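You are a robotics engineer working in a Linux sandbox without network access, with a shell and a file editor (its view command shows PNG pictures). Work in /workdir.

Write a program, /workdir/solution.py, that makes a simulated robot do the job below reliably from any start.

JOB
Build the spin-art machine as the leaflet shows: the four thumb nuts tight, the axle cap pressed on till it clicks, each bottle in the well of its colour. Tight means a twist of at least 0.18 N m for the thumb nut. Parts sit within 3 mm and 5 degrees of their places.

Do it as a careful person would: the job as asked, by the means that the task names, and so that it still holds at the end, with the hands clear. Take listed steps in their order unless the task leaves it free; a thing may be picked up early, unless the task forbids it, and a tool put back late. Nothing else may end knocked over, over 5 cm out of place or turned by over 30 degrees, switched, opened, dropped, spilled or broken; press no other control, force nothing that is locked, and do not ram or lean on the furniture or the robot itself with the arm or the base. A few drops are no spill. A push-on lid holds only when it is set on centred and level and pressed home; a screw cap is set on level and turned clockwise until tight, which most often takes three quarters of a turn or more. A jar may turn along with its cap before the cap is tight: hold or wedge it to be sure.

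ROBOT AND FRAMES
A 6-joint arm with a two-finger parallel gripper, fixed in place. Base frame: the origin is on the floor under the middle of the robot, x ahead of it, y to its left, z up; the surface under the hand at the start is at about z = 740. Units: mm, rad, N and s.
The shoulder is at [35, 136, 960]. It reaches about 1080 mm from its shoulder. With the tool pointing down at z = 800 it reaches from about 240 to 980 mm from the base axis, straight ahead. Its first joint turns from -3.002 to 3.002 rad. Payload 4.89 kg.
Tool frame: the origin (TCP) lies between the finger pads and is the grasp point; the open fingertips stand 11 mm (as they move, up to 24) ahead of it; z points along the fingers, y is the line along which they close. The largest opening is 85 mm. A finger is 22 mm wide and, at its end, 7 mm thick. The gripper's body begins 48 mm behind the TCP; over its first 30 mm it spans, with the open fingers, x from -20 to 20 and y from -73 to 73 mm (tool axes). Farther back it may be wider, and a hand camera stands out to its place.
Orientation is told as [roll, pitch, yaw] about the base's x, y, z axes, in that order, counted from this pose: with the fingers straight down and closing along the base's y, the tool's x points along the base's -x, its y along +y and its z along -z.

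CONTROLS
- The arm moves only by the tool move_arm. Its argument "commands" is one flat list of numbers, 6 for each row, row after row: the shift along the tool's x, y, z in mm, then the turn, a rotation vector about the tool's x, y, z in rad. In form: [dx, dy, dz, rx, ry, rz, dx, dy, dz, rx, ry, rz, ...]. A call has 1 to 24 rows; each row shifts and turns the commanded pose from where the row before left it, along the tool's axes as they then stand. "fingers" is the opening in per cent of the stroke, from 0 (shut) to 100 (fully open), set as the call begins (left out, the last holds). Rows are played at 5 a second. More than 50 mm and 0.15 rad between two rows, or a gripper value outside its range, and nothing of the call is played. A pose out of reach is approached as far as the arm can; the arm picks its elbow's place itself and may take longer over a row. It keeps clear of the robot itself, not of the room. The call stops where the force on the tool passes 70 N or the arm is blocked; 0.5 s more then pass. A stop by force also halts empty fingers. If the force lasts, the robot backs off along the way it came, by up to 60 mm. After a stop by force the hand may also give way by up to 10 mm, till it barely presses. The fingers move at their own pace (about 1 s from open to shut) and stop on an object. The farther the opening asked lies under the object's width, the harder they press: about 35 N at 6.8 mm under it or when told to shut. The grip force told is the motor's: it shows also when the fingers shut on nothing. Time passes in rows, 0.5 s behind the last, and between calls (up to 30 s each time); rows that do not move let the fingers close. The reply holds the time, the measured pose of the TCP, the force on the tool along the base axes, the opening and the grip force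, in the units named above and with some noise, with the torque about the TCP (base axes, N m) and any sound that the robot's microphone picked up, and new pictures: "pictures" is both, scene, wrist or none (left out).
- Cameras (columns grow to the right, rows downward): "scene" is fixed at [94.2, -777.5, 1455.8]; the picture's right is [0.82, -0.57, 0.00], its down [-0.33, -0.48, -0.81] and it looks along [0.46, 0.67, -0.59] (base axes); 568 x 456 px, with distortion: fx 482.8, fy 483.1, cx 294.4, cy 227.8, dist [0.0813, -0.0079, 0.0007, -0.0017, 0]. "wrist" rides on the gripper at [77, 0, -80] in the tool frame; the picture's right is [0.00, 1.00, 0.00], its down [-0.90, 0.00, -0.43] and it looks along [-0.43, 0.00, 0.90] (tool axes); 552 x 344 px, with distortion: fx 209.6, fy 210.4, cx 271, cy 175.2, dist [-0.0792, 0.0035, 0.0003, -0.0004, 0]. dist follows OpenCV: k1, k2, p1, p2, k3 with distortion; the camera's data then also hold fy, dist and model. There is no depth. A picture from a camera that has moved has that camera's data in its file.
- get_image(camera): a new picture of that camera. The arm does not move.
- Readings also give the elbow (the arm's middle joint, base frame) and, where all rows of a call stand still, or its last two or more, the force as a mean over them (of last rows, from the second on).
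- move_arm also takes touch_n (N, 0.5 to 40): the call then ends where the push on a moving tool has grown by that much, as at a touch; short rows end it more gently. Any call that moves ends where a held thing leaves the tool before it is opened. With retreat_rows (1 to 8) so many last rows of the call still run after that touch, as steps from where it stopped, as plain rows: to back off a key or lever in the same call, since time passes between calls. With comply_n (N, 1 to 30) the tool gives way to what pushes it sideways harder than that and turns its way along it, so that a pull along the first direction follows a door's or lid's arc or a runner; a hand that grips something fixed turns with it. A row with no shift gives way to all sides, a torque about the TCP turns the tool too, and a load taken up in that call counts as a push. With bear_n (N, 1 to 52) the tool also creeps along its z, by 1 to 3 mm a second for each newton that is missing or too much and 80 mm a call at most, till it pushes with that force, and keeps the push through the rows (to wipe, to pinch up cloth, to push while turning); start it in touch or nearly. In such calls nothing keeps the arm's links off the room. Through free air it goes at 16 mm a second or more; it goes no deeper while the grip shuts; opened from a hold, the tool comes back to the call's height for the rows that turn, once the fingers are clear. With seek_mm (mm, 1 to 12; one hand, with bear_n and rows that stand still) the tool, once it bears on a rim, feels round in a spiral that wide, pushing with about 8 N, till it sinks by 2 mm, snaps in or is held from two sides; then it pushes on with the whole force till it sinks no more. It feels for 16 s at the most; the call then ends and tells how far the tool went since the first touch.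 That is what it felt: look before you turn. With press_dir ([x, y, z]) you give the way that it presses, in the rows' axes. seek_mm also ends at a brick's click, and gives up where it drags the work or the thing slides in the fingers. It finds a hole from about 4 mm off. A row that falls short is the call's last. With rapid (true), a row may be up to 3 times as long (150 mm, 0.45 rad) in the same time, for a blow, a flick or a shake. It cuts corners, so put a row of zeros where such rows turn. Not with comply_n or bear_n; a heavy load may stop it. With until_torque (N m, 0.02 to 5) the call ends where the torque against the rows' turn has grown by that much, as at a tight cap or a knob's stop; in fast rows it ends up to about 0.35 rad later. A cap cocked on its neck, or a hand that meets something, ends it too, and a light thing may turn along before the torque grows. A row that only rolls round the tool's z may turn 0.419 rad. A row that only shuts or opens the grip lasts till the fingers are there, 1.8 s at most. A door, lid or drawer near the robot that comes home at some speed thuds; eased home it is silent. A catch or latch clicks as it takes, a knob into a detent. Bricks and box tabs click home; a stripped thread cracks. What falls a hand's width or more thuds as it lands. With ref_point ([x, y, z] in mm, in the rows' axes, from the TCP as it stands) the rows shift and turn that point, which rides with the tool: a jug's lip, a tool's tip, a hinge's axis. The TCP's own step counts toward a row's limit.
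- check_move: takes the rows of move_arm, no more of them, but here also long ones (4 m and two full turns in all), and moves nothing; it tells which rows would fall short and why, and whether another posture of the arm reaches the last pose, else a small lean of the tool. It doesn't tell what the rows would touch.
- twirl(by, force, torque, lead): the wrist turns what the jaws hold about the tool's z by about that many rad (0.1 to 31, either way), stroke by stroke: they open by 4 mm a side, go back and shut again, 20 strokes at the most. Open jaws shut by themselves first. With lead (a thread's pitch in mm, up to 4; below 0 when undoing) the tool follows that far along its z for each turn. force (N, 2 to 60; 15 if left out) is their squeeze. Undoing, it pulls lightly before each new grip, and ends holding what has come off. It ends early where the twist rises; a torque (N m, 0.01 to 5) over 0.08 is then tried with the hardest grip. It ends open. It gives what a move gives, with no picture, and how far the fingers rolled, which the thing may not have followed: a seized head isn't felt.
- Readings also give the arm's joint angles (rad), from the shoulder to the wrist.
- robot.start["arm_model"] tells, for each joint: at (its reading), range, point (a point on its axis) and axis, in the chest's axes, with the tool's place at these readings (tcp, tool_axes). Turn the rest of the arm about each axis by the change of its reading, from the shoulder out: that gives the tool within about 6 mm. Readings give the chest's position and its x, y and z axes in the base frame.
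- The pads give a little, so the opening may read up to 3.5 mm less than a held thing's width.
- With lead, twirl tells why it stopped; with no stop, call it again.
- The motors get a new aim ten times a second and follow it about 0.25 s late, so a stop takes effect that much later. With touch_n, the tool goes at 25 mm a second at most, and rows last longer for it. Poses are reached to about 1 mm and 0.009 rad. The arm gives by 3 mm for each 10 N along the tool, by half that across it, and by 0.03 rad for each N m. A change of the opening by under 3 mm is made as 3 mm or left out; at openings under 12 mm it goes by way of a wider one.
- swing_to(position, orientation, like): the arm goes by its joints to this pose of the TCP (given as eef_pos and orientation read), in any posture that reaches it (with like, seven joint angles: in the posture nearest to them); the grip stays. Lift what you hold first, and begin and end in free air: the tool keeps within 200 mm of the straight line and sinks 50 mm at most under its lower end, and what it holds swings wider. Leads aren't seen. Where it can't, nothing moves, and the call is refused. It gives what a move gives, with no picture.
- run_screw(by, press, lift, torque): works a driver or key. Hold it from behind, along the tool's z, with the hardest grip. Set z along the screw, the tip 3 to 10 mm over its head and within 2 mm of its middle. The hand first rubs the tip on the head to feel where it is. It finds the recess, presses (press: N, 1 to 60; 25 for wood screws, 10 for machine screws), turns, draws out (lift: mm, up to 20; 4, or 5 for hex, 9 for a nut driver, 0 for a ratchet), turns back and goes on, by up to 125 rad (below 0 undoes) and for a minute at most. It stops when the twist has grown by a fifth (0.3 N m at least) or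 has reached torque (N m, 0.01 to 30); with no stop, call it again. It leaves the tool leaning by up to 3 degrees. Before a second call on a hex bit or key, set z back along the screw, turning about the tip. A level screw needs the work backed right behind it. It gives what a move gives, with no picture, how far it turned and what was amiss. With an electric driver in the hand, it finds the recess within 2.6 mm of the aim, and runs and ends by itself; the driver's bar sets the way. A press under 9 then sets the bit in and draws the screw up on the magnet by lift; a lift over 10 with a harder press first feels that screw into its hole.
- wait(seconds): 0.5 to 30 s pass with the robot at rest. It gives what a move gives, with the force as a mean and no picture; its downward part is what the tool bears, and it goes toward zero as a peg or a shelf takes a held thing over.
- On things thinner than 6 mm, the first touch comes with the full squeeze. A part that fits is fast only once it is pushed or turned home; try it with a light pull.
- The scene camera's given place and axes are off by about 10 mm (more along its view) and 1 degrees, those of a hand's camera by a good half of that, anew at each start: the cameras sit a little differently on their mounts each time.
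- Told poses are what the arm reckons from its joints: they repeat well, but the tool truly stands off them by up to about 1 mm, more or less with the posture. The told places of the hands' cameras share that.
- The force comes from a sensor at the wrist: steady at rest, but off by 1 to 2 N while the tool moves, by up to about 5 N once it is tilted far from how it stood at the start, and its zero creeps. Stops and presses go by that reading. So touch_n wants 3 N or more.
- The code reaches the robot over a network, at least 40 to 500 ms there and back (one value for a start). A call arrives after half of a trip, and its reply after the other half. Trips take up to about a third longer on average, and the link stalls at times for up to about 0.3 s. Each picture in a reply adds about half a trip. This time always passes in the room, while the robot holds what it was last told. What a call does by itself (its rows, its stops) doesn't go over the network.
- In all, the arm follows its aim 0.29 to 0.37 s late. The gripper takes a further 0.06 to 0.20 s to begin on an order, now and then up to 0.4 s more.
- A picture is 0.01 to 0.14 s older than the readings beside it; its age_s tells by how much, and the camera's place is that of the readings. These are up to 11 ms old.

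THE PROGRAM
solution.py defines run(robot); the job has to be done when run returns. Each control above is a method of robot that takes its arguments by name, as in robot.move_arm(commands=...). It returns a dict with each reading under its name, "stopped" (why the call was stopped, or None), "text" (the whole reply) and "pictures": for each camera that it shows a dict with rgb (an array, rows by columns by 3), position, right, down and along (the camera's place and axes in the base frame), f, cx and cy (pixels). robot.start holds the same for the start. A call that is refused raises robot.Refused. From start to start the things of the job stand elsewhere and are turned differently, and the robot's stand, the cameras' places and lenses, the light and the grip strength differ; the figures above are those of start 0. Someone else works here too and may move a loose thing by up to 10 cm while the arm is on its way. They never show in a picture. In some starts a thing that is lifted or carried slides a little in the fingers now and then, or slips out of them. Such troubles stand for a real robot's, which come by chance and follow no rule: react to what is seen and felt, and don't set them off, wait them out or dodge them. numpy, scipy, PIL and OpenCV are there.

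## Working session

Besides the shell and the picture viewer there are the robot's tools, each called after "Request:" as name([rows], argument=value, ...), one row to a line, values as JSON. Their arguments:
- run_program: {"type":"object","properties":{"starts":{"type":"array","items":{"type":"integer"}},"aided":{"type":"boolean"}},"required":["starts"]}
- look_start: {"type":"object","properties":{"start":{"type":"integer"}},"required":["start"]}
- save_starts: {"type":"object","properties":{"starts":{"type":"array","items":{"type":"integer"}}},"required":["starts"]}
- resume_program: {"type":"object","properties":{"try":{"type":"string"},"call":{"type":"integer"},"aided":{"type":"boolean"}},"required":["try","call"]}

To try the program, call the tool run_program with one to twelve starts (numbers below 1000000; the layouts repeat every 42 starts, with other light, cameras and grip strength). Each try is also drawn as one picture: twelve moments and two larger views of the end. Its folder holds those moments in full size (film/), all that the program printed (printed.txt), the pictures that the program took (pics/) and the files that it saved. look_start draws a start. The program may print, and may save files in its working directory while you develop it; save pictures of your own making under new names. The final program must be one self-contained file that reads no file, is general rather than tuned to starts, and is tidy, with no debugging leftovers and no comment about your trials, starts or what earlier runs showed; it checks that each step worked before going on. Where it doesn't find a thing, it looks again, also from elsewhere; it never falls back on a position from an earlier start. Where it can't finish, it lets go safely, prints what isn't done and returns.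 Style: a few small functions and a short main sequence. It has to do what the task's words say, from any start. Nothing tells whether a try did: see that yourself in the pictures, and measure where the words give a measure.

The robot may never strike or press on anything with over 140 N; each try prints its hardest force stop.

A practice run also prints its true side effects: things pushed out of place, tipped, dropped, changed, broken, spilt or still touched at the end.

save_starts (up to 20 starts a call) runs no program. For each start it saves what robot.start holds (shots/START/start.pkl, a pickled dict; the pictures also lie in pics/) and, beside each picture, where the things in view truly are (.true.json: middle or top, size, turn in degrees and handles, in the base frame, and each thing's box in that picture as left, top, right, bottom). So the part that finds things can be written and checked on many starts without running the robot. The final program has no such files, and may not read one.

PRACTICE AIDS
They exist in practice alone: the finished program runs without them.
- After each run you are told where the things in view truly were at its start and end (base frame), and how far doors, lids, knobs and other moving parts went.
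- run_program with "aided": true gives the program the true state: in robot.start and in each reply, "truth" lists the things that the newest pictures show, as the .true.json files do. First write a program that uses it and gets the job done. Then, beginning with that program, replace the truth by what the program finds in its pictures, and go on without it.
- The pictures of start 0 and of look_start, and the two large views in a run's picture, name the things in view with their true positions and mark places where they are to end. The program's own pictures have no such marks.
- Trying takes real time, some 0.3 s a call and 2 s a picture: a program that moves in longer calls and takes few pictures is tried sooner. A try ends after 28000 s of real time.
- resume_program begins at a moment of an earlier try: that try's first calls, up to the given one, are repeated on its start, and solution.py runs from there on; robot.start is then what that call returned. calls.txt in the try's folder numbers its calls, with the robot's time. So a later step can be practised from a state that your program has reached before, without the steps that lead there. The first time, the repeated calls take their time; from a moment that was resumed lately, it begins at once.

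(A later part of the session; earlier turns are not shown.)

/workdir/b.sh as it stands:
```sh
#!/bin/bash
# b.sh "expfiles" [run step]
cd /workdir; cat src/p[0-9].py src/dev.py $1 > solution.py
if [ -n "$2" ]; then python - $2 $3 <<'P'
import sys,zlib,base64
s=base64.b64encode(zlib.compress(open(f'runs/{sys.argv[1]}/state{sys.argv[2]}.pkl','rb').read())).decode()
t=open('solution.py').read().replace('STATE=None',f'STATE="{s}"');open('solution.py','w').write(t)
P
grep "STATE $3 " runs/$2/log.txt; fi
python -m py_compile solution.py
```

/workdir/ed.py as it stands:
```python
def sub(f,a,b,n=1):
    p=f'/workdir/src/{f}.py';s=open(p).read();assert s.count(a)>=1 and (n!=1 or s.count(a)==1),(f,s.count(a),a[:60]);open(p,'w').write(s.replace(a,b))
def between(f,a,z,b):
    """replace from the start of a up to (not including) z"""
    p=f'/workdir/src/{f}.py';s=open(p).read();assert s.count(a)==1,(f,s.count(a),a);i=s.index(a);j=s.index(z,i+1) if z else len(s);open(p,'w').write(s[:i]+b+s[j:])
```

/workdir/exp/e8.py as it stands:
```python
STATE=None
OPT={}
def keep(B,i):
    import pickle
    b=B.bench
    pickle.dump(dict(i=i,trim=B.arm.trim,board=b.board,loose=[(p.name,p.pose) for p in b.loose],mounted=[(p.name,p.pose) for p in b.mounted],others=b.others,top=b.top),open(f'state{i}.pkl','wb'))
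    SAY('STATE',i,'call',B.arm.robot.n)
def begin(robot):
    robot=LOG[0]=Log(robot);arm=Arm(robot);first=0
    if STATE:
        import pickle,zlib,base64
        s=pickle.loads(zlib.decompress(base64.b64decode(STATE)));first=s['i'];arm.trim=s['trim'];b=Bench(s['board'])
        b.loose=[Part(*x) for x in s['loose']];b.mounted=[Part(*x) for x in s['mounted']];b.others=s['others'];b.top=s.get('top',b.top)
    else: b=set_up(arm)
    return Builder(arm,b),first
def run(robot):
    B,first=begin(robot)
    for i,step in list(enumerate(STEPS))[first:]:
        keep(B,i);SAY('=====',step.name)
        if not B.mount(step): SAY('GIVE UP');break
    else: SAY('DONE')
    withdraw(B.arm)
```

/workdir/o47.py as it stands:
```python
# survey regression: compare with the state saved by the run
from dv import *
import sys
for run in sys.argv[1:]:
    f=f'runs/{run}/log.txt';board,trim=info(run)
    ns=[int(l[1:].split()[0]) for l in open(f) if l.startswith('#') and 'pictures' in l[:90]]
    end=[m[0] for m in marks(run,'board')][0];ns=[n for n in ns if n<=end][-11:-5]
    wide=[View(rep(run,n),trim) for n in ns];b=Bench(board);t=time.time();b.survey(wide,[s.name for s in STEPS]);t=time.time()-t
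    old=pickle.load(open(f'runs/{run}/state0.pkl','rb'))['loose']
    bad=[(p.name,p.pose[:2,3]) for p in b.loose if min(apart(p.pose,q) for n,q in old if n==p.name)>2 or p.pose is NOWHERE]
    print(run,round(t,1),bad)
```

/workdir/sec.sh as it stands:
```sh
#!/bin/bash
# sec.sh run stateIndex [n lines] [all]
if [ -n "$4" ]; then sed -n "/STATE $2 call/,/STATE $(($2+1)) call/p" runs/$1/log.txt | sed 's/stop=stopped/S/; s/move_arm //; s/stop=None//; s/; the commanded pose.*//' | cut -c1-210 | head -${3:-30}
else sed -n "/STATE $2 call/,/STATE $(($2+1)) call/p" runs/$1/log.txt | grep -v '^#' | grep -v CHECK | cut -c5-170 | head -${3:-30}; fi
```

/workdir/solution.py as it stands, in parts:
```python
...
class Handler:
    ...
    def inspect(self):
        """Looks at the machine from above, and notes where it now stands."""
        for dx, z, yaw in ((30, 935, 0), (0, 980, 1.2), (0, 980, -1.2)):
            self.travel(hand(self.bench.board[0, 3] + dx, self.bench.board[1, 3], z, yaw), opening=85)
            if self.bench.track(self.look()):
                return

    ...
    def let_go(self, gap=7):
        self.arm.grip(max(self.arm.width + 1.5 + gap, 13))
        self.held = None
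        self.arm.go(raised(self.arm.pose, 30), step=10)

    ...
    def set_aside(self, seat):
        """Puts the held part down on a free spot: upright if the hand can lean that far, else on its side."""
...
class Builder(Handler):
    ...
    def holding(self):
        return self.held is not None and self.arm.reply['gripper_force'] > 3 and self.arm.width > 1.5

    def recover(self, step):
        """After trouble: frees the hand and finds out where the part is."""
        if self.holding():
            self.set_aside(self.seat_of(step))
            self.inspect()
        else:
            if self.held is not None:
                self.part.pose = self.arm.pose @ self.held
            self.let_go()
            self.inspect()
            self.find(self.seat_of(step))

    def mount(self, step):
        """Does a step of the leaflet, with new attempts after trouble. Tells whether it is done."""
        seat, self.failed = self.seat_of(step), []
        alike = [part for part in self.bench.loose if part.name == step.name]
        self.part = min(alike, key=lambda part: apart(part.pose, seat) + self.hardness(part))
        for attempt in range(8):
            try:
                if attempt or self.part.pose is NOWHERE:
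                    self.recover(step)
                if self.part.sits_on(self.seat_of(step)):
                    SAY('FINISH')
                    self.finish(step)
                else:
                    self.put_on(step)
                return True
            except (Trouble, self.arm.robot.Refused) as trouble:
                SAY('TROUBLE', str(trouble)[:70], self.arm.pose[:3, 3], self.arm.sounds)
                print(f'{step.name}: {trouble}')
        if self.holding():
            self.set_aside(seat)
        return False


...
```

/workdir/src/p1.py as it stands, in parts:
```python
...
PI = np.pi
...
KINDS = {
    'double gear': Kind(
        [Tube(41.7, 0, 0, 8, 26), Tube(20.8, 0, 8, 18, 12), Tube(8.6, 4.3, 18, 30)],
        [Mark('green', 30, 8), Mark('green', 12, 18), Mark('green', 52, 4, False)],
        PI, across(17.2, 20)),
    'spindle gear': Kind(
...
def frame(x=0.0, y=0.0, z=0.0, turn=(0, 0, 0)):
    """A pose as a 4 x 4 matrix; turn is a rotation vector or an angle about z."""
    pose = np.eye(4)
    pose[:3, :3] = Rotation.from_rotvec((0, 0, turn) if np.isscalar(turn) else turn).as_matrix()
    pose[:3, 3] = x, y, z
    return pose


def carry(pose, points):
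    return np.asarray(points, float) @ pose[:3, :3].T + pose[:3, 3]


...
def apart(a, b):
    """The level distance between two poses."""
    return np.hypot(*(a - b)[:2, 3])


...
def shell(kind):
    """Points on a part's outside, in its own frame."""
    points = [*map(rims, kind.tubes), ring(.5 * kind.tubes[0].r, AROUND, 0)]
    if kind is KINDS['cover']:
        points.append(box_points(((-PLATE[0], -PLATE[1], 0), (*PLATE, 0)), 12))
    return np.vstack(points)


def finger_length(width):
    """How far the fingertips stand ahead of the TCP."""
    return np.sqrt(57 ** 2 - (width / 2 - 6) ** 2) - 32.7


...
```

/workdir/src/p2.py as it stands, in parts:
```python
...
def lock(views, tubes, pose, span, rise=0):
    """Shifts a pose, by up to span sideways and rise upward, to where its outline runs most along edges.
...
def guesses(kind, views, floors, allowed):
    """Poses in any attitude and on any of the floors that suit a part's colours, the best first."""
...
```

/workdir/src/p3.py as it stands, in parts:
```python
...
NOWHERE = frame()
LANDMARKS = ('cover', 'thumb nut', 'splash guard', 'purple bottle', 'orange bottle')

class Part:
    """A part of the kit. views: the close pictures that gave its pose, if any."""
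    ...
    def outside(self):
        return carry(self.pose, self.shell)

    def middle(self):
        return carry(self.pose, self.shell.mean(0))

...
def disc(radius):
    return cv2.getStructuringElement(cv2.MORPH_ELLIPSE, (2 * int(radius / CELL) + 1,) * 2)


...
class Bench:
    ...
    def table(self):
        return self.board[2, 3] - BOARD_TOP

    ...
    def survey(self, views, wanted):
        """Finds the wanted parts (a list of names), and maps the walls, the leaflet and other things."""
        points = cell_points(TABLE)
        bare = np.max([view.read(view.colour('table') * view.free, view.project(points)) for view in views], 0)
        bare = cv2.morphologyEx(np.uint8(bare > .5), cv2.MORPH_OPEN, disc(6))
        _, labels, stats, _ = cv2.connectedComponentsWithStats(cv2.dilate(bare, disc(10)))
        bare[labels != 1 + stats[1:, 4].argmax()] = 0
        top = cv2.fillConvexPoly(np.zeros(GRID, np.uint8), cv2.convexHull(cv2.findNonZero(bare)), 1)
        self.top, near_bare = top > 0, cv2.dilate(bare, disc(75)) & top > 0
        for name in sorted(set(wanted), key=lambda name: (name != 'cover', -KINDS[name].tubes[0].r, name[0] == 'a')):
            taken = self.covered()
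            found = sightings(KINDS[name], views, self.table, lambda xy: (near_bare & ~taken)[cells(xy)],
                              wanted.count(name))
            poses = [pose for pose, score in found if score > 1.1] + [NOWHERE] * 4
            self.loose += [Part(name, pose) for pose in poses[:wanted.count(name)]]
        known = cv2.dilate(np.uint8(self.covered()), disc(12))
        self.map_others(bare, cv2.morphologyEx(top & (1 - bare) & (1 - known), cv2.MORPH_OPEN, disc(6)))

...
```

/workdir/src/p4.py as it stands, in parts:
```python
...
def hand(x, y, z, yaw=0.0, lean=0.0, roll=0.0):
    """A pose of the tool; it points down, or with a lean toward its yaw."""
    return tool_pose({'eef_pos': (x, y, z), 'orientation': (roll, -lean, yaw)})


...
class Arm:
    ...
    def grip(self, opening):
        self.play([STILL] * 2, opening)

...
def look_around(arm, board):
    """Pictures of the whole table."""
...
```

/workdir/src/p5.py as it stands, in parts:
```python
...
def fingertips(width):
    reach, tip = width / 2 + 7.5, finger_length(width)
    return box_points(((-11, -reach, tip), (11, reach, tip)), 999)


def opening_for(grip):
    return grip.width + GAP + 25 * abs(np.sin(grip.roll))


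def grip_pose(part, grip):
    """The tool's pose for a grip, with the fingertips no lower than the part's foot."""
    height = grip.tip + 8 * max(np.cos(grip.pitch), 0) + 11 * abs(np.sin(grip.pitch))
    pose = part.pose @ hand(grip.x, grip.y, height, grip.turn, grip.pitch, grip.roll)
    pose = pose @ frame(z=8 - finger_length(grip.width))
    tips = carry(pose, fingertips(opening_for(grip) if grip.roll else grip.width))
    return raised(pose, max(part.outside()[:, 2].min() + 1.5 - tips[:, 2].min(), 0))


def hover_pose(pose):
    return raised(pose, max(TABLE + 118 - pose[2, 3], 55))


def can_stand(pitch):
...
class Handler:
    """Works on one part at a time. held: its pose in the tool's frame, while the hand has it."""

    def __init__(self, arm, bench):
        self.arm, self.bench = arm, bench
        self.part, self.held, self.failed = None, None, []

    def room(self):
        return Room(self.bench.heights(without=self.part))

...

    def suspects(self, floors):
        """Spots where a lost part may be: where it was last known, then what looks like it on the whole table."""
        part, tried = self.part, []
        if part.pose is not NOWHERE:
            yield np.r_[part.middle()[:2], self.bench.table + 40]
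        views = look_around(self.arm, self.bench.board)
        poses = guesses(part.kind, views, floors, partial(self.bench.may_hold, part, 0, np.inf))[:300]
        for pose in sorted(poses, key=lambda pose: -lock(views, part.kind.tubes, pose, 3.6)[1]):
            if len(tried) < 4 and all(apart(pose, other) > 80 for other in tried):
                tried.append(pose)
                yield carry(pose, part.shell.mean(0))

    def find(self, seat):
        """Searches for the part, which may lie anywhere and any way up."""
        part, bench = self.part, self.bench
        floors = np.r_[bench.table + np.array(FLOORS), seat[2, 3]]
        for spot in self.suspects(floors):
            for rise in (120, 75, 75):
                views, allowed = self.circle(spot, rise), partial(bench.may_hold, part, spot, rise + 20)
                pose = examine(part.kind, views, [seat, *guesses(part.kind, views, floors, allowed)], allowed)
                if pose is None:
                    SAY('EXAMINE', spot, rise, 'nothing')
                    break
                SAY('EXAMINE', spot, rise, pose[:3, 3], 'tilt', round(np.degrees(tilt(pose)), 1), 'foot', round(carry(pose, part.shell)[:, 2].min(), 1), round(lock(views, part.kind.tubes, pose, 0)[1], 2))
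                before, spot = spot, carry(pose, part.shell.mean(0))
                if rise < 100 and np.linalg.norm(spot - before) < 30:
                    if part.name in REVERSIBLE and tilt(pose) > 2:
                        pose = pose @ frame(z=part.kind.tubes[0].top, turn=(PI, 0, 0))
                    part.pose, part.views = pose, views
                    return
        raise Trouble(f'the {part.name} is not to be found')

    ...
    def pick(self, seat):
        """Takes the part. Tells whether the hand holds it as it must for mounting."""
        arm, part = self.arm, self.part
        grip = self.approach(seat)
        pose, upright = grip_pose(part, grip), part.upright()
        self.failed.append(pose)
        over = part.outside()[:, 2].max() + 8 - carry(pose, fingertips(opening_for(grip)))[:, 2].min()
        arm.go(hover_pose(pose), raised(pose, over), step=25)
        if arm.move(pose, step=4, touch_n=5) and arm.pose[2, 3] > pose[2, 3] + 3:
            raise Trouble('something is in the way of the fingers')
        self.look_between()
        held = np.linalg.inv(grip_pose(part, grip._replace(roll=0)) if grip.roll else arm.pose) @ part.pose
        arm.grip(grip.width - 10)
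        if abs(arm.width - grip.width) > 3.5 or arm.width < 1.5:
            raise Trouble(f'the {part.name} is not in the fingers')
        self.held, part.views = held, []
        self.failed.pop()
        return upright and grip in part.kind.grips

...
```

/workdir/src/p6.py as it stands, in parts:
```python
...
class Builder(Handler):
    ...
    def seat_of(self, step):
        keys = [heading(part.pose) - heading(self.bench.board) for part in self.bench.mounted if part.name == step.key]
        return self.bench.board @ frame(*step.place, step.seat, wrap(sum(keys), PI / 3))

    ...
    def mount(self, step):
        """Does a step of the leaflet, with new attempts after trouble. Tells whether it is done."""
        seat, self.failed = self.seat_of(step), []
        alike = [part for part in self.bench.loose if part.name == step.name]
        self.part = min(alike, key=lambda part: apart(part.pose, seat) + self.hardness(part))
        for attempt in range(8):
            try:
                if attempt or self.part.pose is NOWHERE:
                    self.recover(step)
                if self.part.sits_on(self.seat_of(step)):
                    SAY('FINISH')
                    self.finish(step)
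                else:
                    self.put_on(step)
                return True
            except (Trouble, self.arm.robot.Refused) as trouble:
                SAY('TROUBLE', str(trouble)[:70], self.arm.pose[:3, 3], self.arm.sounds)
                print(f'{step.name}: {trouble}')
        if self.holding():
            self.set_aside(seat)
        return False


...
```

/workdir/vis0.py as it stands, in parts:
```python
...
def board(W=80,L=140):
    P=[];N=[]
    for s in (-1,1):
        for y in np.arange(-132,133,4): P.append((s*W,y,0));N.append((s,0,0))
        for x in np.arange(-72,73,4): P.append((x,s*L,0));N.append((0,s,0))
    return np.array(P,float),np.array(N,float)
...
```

```bash
cd /workdir; for s in 50 53 55 56 61; do echo "--- $s"; grep -v '^#' runs/029_start$s/log.txt | grep -v CHECK | grep -B4 -A7 TROUBLE | grep -v -e ranked -e '^ *track' | cut -c5-150; done; echo --- 60; ./sec.sh 029_start60 16 70 | grep -v -e '^track' -e '^hidden' | cut -c1-130
```

```text
--- 50
after 0.61
STATE 7 call 190
===== cover
plan cover [724.22 409.8 ] cost 0.0
TROUBLE the cover is not where it was [730.8 470.8 858.7] 
EXAMINE [724.5  412.67 779.92] 120 [724.65 409.89 740.67] tilt 0.0 foot 740.7 0.84
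EXAMINE [724.93 412.76 743.49] 75 [724.36 409.94 741.02] tilt 0.0 foot 741.0 0.83
plan cover [724.36 409.94] cost 0.0
hidden 0.0
--- 53
plan thumb nut [ 422.68 -269.25] cost 0.0
sight thumb nut [ 422.64 -268.24] -9.8 1.64 0.52  1
hidden 0.0
close tool [-0.48 -0.   28.61] 0.07
TROUBLE the thumb nut is not between the fingers [ 422.6 -268.3  767.7] 
EXAMINE [ 422.89 -268.6   780.22] 120 [ 448.82 -313.56  740.5 ] tilt 0.0 foot 740.5 0.63
EXAMINE [ 448.82 -313.56  745.1 ] 75 [ 448.63 -313.72  740.9 ] tilt 0.0 foot 740.9 0.74
plan thumb nut [ 448.63 -313.72] cost 0.0
hidden 0.0
--- 55
plan lean spacer [860.58 451.11] cost 1.1 [17.6  12.    4.54  0.    0.   -0.09  0.  ] [-100.   -5.    0.]
sight spacer [861.08 451.26] -2.6 1.85 0.81  1
hidden 0.0
close tool [-2.05  0.33 37.94] 0.08
TROUBLE the spacer is not between the fingers [860.3 449.8 777.2] 
sight spacer [973.13 450.78] -0.3 1.88 0.79  1
EXAMINE [861.07 451.07 779.72] 120 [877.96 543.22 772.03] tilt 180.0 foot 740.0 0.87
EXAMINE [877.96 543.22 761.36] 75 [877.89 543.05 771.94] tilt 180.0 foot 739.9 0.89
plan lean spacer [877.89 543.05] cost 3.5 [17.6  12.    5.93  0.    0.    0.35  0.  ] [28.66 20.   -0.  ]
--- 56
after 0.61
STATE 6 call 137
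===== spacer
plan lean spacer [905.27 620.7 ] cost 1396.4 [17.6  12.    4.36  0.    0.   -0.52  0.6 ] [-110.    -30.     34.38]
TROUBLE the spacer is not where it was [894.4 617.1 859.2] 
EXAMINE [905.27 620.7  779.72] 120 [903.92 621.12 771.11] tilt 180.0 foot 739.1 0.87
EXAMINE [903.92 621.12 760.45] 75 [903.24 621.16 772.26] tilt 180.0 foot 740.3 0.85
plan lean spacer [903.24 621.16] cost 267.4 [17.6  12.    2.27  0.    0.   -0.52  0.6 ] [-113.27  -30.     34.38]
hidden 0.0
--- 61
plan spacer [604.44 601.88] cost 0.0
sight spacer [604.7  602.07] -4.1 1.96 0.91  0
hidden 0.0
close tool [-0.    0.16 37.46] 0.06
TROUBLE the spacer is not between the fingers [605.1 602.2 776.2] 
EXAMINE [605.07 602.38 779.92] 120 [641.02 641.07 772.28] tilt 180.0 foot 740.3 0.86
EXAMINE [641.02 641.07 761.62] 75 [640.92 640.92 772.63] tilt 180.0 foot 740.6 0.86
plan spacer [640.92 640.92] cost 0.0
hidden 0.0
--- 60
STATE 16 call 443
===== axle cap
plan axle cap [544.94 179.76] cost 0.0
sight axle cap [545.17 180.08] -0.0 1.86 0.7  0
close tool [ 0.03  0.02 27.71] 0.58
TROUBLE stopped in row 13: the held thing left the tool; the commanded pose is [683.4  83.4 863. ] 
ranked [(144, 395), (158, 384), (25, 327)]
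EXAMINE [683.45  83.52 780.12] 120 [650.26  64.07 756.07] tilt 144.0 foot 740.3 0.78
ranked [(143, 359), (35, 216)]
EXAMINE [645.8   61.85 749.23] 75 [650.8   64.4  756.01] tilt 143.3 foot 740.3 0.63
plan lean axle cap [650.8  64.4] cost 416.7 [17.6   4.    0.87  0.    0.    1.48  0.  ] [-156.42  -58.26   -3.12]
close tool [ 5.08  0.81 23.28] 0.59
aside [556.38  69.56 748.92] pitch 85 [-139.11   -4.84    0.  ] tilt 90
down at 0.0
ranked [(90, 405), (90, 350), (90, 315)]
EXAMINE [550.    64.   780.12] 120 [546.74  70.89 749.62] tilt 90.0 foot 740.8 0.55
ranked [(90, 251), (90, 212), (90, 157)]
EXAMINE [552.24  64.47 749.62] 75 [546.92  71.05 749.98] tilt 90.0 foot 741.2 0.55
plan lean axle cap [546.92  71.05] cost 10.4 [17.6   4.    2.97  0.    0.    0.52  0.  ] [-40.15 -59.63   9.84]
close tool [ 1.49 -0.9  34.83] 0.35
TROUBLE the axle cap is not in the fingers [566.5  47.7 765.8] 
ranked [(180, 628), (0, 291), (90, 152)]
EXAMINE [552.51  64.7  780.12] 120 [563.25 169.29 757.51] tilt 180.0 foot 741.2 0.69
ranked [(180, 520), (0, 301), (90, 120)]
EXAMINE [563.25 169.29 749.05] 75 [562.65 169.16 756.83] tilt 180.0 foot 740.5 0.8
plan lean axle cap [562.65 169.16] cost 420.1 [17.6   4.    0.52  0.    0.    2.01  0.  ] [ 66.18 -65.     0.  ]
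close tool [ 0.76 -0.2  16.02] 0.48
aside [544.45 169.62 751.88] pitch 115 [48.94 24.97 -0.  ] tilt 90
down at 0.1
ranked [(90, 442), (90, 307), (90, 219)]
EXAMINE [550.   176.   780.12] 120 [540.41 174.79 749.  ] tilt 90.0 foot 740.2 0.6
ranked [(90, 328), (84, 211), (105, 161)]
EXAMINE [545.99 181.15 749.  ] 75 [539.82 174.56 749.67] tilt 90.0 foot 740.9 0.65
plan lean axle cap [539.82 174.56] cost 9.1 [17.6   4.    1.05  0.    0.    0.52  0.  ] [ 42.62 -59.8   -7.3 ]
close tool [ 1.94 -0.15 34.08] 0.67
aside [550.01 175.98 740.14] pitch 30 [28.66 30.2   0.  ] tilt 0
TROUBLE stopped in row 14: the held thing left the tool; the commanded pose is [542.  175.2 793.5] 
ranked [(90, 408), (98, 276), (105, 264)]
EXAMINE [547.95 177.98 780.12] 120 [519.66 220.82 749.22] tilt 90.0 foot 740.4 0.65
ranked [(90, 275), (105, 171), (90, 166)]
EXAMINE [511.23 220.18 749.22] 75 [519.52 219.88 749.9 ] tilt 90.0 foot 741.1 0.66
plan lean axle cap [519.52 219.88] cost 11.8 [17.6   4.    2.62  0.    0.   -0.96  0.  ] [ 1.17 34.93  4.09]
close tool [-10.58   0.18  30.65] 0.91
aside [517.99 223.98 740.14] pitch -55 [-27.91 -55.     0.  ] tilt 0
down at 0.7
plan axle cap [517.99 223.98] cost 0.0
sight axle cap [516.98 224.53] 0.0 1.9 0.63  1
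close tool [ 0.42 -0.   28.03] 0.54
in hand [ 0.23 -0.18 28.92] change [-0.18 -0.17  0.89] [ 0.01 -0.03  0.  ] 0.35
seat cost 9.7 err [-0.22 -0.04 -0.64  0.   -0.    0.  ]
RESULT axle cap gap 4.7 [-0.29 -1.  ]
in hand [ 0.12  0.86 28.42] change [-0.11  1.04 -0.5 ] [-0.06 -0.36 -0.  ] 0.48
SEEK gap -0.4 [ 1.13 -1.38] it sank and bears agai
PRESS 15.0 [-3.1, -1.9, 27.0]  snap
after 0.75
STATE 17 call 606
```

```bash
cd /workdir; cat > e.py <<'E'
from ed import *
sub('p3','''LANDMARKS = (''','''# How far from the board a part of this kit may lie.
KIT_RADIUS = 690
LANDMARKS = (''')
sub('p3','''        self.top, near_bare = top > 0, cv2.dilate(bare, disc(75)) & top > 0
''','''        self.top = (top > 0) & (np.linalg.norm(points - self.board[:3, 3], axis=2) < KIT_RADIUS)
        near_bare = (cv2.dilate(bare, disc(75)) > 0) & self.top
''')
between('p5','def grip_pose(','def hover_pose','''def grip_pose(part, grip):
    """The tool's pose for a grip, with the fingertips no lower than the part's foot. Where that lifts them
    off a lying part, they reach farther along it."""
    height = grip.tip + 8 * max(np.cos(grip.pitch), 0) + 11 * abs(np.sin(grip.pitch))
    pose = part.pose @ hand(grip.x, grip.y, height, grip.turn, grip.pitch, grip.roll)
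    pose = pose @ frame(z=8 - finger_length(grip.width))
    tips = carry(pose, fingertips(opening_for(grip) if grip.roll else grip.width))
    lift = max(part.outside()[:, 2].min() + 1.5 - tips[:, 2].min(), 0)
    farther = np.clip(lift * np.tan(abs(grip.pitch)), 0, 4.5)
    return frame(*-farther * part.pose[:2, 2], lift) @ pose


''')
between('p5','    def suspects(','    def find(','''    def suspects(self, floors):
        """Spots where a lost part may be: where it was last known, and what looks like it on the whole table.
        The last known spot may be a wrong one, so it comes last in every third search that has led to no grip."""
        part, tried = self.part, []
        known = [] if part.pose is NOWHERE else [np.r_[part.middle()[:2], self.bench.table + 40]]
        self.searches += 1
        if self.searches % 3:
            yield from known
        views = look_around(self.arm, self.bench.board)
        poses = guesses(part.kind, views, floors, partial(self.bench.may_hold, part, 0, np.inf))[:300]
        for pose in sorted(poses, key=lambda pose: -lock(views, part.kind.tubes, pose, 3.6)[1]):
            if len(tried) < 4 and all(apart(pose, other) > 80 for other in tried):
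                tried.append(pose)
                yield carry(pose, part.shell.mean(0))
        yield from known

''')
sub('p5','''    """Works on one part at a time. held: its pose in the tool's frame, while the hand has it."""''','''    """Works on one part at a time. held: its pose in the tool's frame, while the hand has it;
    failed: the tool's poses at the grips that missed it; searches: how many there were since it was last held."""''')
sub('p5','''self.part, self.held, self.failed = None, None, []''','''self.part, self.held, self.failed, self.searches = None, None, [], 0''')
sub('p5','''self.held, part.views = held, []''','''self.held, self.searches, part.views = held, 0, []''')
sub('p6','''seat, self.failed = self.seat_of(step), []''','''seat, self.failed, self.searches = self.seat_of(step), [], 0''')
E
python e.py; cat > o55.py <<'E'
from dv import *
for name,lo,hi in (('axle cap',0,13),('thumb nut',5,13),('spacer',0,32),('canvas',0,16),('purple bottle',0,45)):
    k=KINDS[name];p=Part(name,frame(0,0,740+k.tubes[0].r,(0,PI/2,0)));out=[]
    for pitch in (25,30,40,55,65,75,90,115):
        g=min((g._replace(pitch=np.radians(pitch)) for g in k.grips),key=lambda g:grip_pose(p,g)[2,2]);q=grip_pose(p,g)
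        s=np.arange(lo,hi,.1);L=carry(np.linalg.inv(q)@p.pose,np.c_[0*s,0*s,s]);bite=((abs(L[:,0])<11)&(L[:,2]<finger_length(g.width))).sum()*.1
        low=carry(np.linalg.inv(p.pose)@q,fingertips(g.width))[:,2].min()
        out.append(f'{pitch}: {bite:.1f}/{low:.1f}')
    print(name,*out,sep='  ')
E
python o55.py; python o47.py 029_start47 029_start56 028_start31 029_start58
```

```text
axle cap  25: 5.9/1.2  30: 5.8/0.4  40: 5.4/-0.5  55: 5.9/-0.5  65: 9.2/-0.5  75: 13.0/-0.5  90: 13.0/-0.5  115: 9.0/7.4
thumb nut  25: 5.9/3.1  30: 5.8/2.8  40: 6.2/2.3  55: 8.0/2.1  65: 8.0/3.1  75: 7.6/4.0  90: 8.0/4.0  115: 8.0/7.4
spacer  25: 16.9/9.2  30: 16.8/8.4  40: 14.8/7.5  55: 15.6/7.5  65: 19.1/7.5  75: 22.8/7.5  90: 21.9/7.5  115: 19.1/15.4
canvas  25: 7.4/5.5  30: 7.3/5.5  40: 7.7/5.5  55: 10.3/5.5  65: 9.2/5.5  75: 9.1/5.5  90: 10.4/5.5  115: 12.6/8.9
purple bottle  25: 17.9/23.4  30: 17.8/23.1  40: 18.2/22.7  55: 21.3/22.8  65: 19.7/24.0  75: 19.6/24.0  90: 20.9/24.0  115: 23.1/27.4
029_start47 10.6 [('axle cap', array([584.17, 120.93]))]
029_start56 10.4 []
028_start31 9.8 []
029_start58 10.3 []
```

```bash
cd /workdir; ./sec.sh 029_start60 16 200 all | grep -A4 'down at 0.0' | cut -c1-150; ./b.sh "exp/e8.py" 029_start60 16; tail -3 runs/029_start60/calls.txt | cut -c1-150; grep -c . runs/029_start60/calls.txt; tail -2 runs/029_start60/log.txt | cut -c1-60
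```

```text
    down at 0.0
#476 n=2 {'fingers': 34.59} -> t=1251.9 p=[551.2, 65.4, 771.6] o=[-0.005, 0.084, -2.426] F=[0.61, -0.74, 0.36] T=[0.17, 0.11, -0.01] w=29.9 g=0.0  
#477 n=4 {} -> t=1253.8 p=[551.1, 65.2, 801.7] o=[-0.003, 0.086, -2.426] F=[0.7, -0.6, 0.2] T=[0.14, 0.11, -0.03] w=29.9 g=0.1  
#478 n=24 {'fingers': 100.0} -> t=1259.8 p=[556.2, 49.9, 899.7] o=[-0.001, 0.029, 0.333] F=[0.6, -0.8, 0.1] T=[0.15, 0.07, -0.01] w=85.3 g=0.2  
#479 n=13 {'fingers': 100.0} -> t=1263.5 p=[558.7, 41.2, 899.6] o=[0.0, -0.002, 1.957] F=[0.4, -0.5, -0.2] T=[0.11, 0.06, -0.05] w=85.3 g=0.0  
    STATE 16 call 443
642 1741.4 s move_arm
643 1743.8 s move_arm
644 1745.5 s move_arm
644
#643 move_arm n=2 {'fingers': 100.0} -> t=1743.8 p=[788.7, 1
#644 move_arm n=3 {} -> t=1745.5 p=[788.6, 137.6, 1019.8] o=
```

Request:
resume_program(try="029_start60", call=479)

```text
start 60: the program ran to its end; ended at 1585 s after 125 calls; force stops 0; side effects: none; picture: runs/030_start60/film.png
truly, at the start (base frame, mm): spindle gear middle [602.0, -188.0, 769.0], turned 160.0 degrees; double gear middle [723.0, -191.0, 755.0], turned -90.0 degrees; crank gear middle [539.0, -5.0, 765.0], turned 177.0 degrees; spacer middle [858.0, 323.0, 756.0], turned 162.0 degrees; spacer middle [901.0, 477.0, 756.0], turned 23.0 degrees; spacer middle [879.0, 266.0, 756.0], turned -69.0 degrees; spacer middle [802.0, 419.0, 756.0], turned -8.0 degrees; gear cover middle [618.0, 411.0, 750.0], turned -3.0 degrees; splash guard middle [873.0, -95.0, 760.0], turned -90.0 degrees; turntable middle [1012.0, -215.0, 750.0], turned -104.0 degrees; round canvas middle [839.0, 561.0, 748.0], turned 169.0 degrees; crank middle [887.0, 80.0, 760.0], turned -94.0 degrees; dropper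 bottle middle [847.0, 443.0, 780.0], turned -102.0 degrees; dropper bottle middle [865.0, 381.0, 780.0], turned -86.0 degrees; thumb nut middle [885.0, 161.0, 746.0], turned -166.0 degrees; thumb nut middle [559.0, 116.0, 746.0], turned 106.0 degrees
truly, at the end (base frame, mm): double gear middle [757.0, 142.0, 783.0], turned -89.0 degrees; crank gear middle [757.0, 79.0, 803.0], turned -90.0 degrees; spacer middle [693.0, 262.0, 784.0], turned -167.0 degrees; spacer middle [821.0, 17.0, 784.0], turned 4.0 degrees; spacer middle [695.0, 16.0, 784.0], turned -120.0 degrees; gear cover middle [757.0, 140.0, 810.0], turned -90.0 degrees; splash guard middle [758.0, 200.0, 824.0], turned -31.0 degrees; turntable middle [757.0, 199.0, 828.0], turned 27.0 degrees; round canvas middle [757.0, 199.0, 834.0], turned 135.0 degrees; crank middle [757.0, 63.0, 835.0], turned -90.0 degrees; dropper bottle middle [697.0, 119.0, 844.0], turned -102.0 degrees; dropper bottle middle [817.0, 120.0, 844.0], turned -105.0 degrees; thumb nut middle [820.0, 17.0, 810.0], turned 155.0 degrees; thumb nut middle [694.0, 16.0, 810.0], turned 89.0 degrees; thumb nut middle [693.0, 262.0, 810.0], turned -94.0 degrees; thumb nut middle [819.0, 263.0, 810.0], turned -52.0 degrees
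axle cap: the axle cap is not between the fingers
orange bottle: stopped in row 7: the held thing left the tool; the commanded pose is now the measured one
```

```bash
cd /workdir; ./sec.sh 030_start60 16 70 | grep -v -e '^track' -e '^hidden' | cut -c1-130; ./sec.sh 030_start60 18 70 | grep -v -e '^track' -e '^hidden' | cut -c1-130
```

```text
STATE 16 call 0
===== axle cap
plan axle cap [544.94 179.76] cost 0.0
sight axle cap [551.23  64.71] -8.0 1.52 0.59 MOVED 115
plan axle cap [551.23  64.71] cost 0.0
sight axle cap [552.99  63.41] -4.8 1.46 0.61  2
close tool [ 0.29  0.21 27.67] 0.15
TROUBLE the axle cap is not between the fingers [553.2  63.2 768.6] 
ranked [(100, 415), (90, 401), (90, 369)]
EXAMINE [552.8   63.38 780.12] 120 [557.43  69.74 750.65] tilt 99.8 foot 739.8 0.56
ranked [(90, 301), (90, 280), (105, 266)]
EXAMINE [551.12  64.29 749.21] 75 [557.01  69.33 749.32] tilt 90.0 foot 740.5 0.74
plan lean axle cap [557.01  69.33] cost 4.7 [17.6   4.    1.05  0.    0.    0.44  0.  ] [-136.78  -65.      0.38]
close tool [-0.71  0.11 30.49] 0.68
aside [550.01  64.   740.13] pitch 25 [-104.28   24.68    0.  ] tilt 0
down at 0.2
plan axle cap [550.01  64.  ] cost 0.0
sight axle cap [550.28  63.66] 0.0 1.86 0.73  0
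close tool [-0.24  0.48 28.21] 0.53
in hand [-0.5  -0.19 28.32] change [-0.26 -0.67  0.11] [ 0.02 -0.29  0.02] 0.32
seat cost 9.5 err [-0.1  -0.13 -0.23 -0.    0.    0.  ]
RESULT axle cap gap 5.9 [-0.   -0.23]
in hand [-0.73 -0.09 28.81] change [-0.23  0.1   0.49] [-0.02 -0.32 -0.  ] 0.5
SEEK gap -0.8 [-0.61 -0.48] it sank and bears agai
PRESS 15.0 [-3.8, -0.9, 27.6]  snap
after 0.8
STATE 17 call 65
STATE 18 call 83
===== orange bottle
plan orange bottle [864.82 379.53] cost 0.0
sight orange bottle [864.95 381.02] 5.4 1.51 0.67  1
close tool [-0.03  0.55 48.06] 0.66
TROUBLE stopped in row 7: the held thing left the tool; the commanded pose is  [864.5 282.3 873.4] 
ranked [(0, 1002), (8, 383), (12, 181)]
EXAMINE [864.22 282.82 780.12] 120 [863.31 327.65 741.02] tilt 0.0 foot 741.0 0.74
ranked [(0, 759), (5, 226), (10, 147)]
EXAMINE [863.31 327.65 785.06] 75 [863.27 327.56 740.73] tilt 0.0 foot 740.7 0.76
plan orange bottle [863.27 327.56] cost 0.0
close tool [-1.04  0.15 48.64] 0.57
in hand [-1.25  0.27 47.36] change [-0.2   0.11 -1.29] [-0.35 -0.21  0.01] 0.44
seat cost 1.4 err [-0.56 -0.71  0.33 -0.    0.01  0.  ]
RESULT orange bottle gap 1.6 [-0.63  0.22]
after 0.53
DONE
```

```bash
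cd /workdir; cat > e.py <<'E'
from ed import *
between('p6','    def recover(','    def mount(','''    def recover(self, step):
        """After trouble: frees the hand and finds out where the part is and how it lies."""
        if self.holding():
            self.set_aside(self.seat_of(step))
        else:
            if self.held is not None:
                self.part.pose = self.arm.pose @ self.held
            self.let_go()
        self.inspect()
        self.find(self.seat_of(step))

''')
E
python e.py; ./b.sh "exp/e8.py"; grep -c 'STATE=None' solution.py
```

```text
1
```

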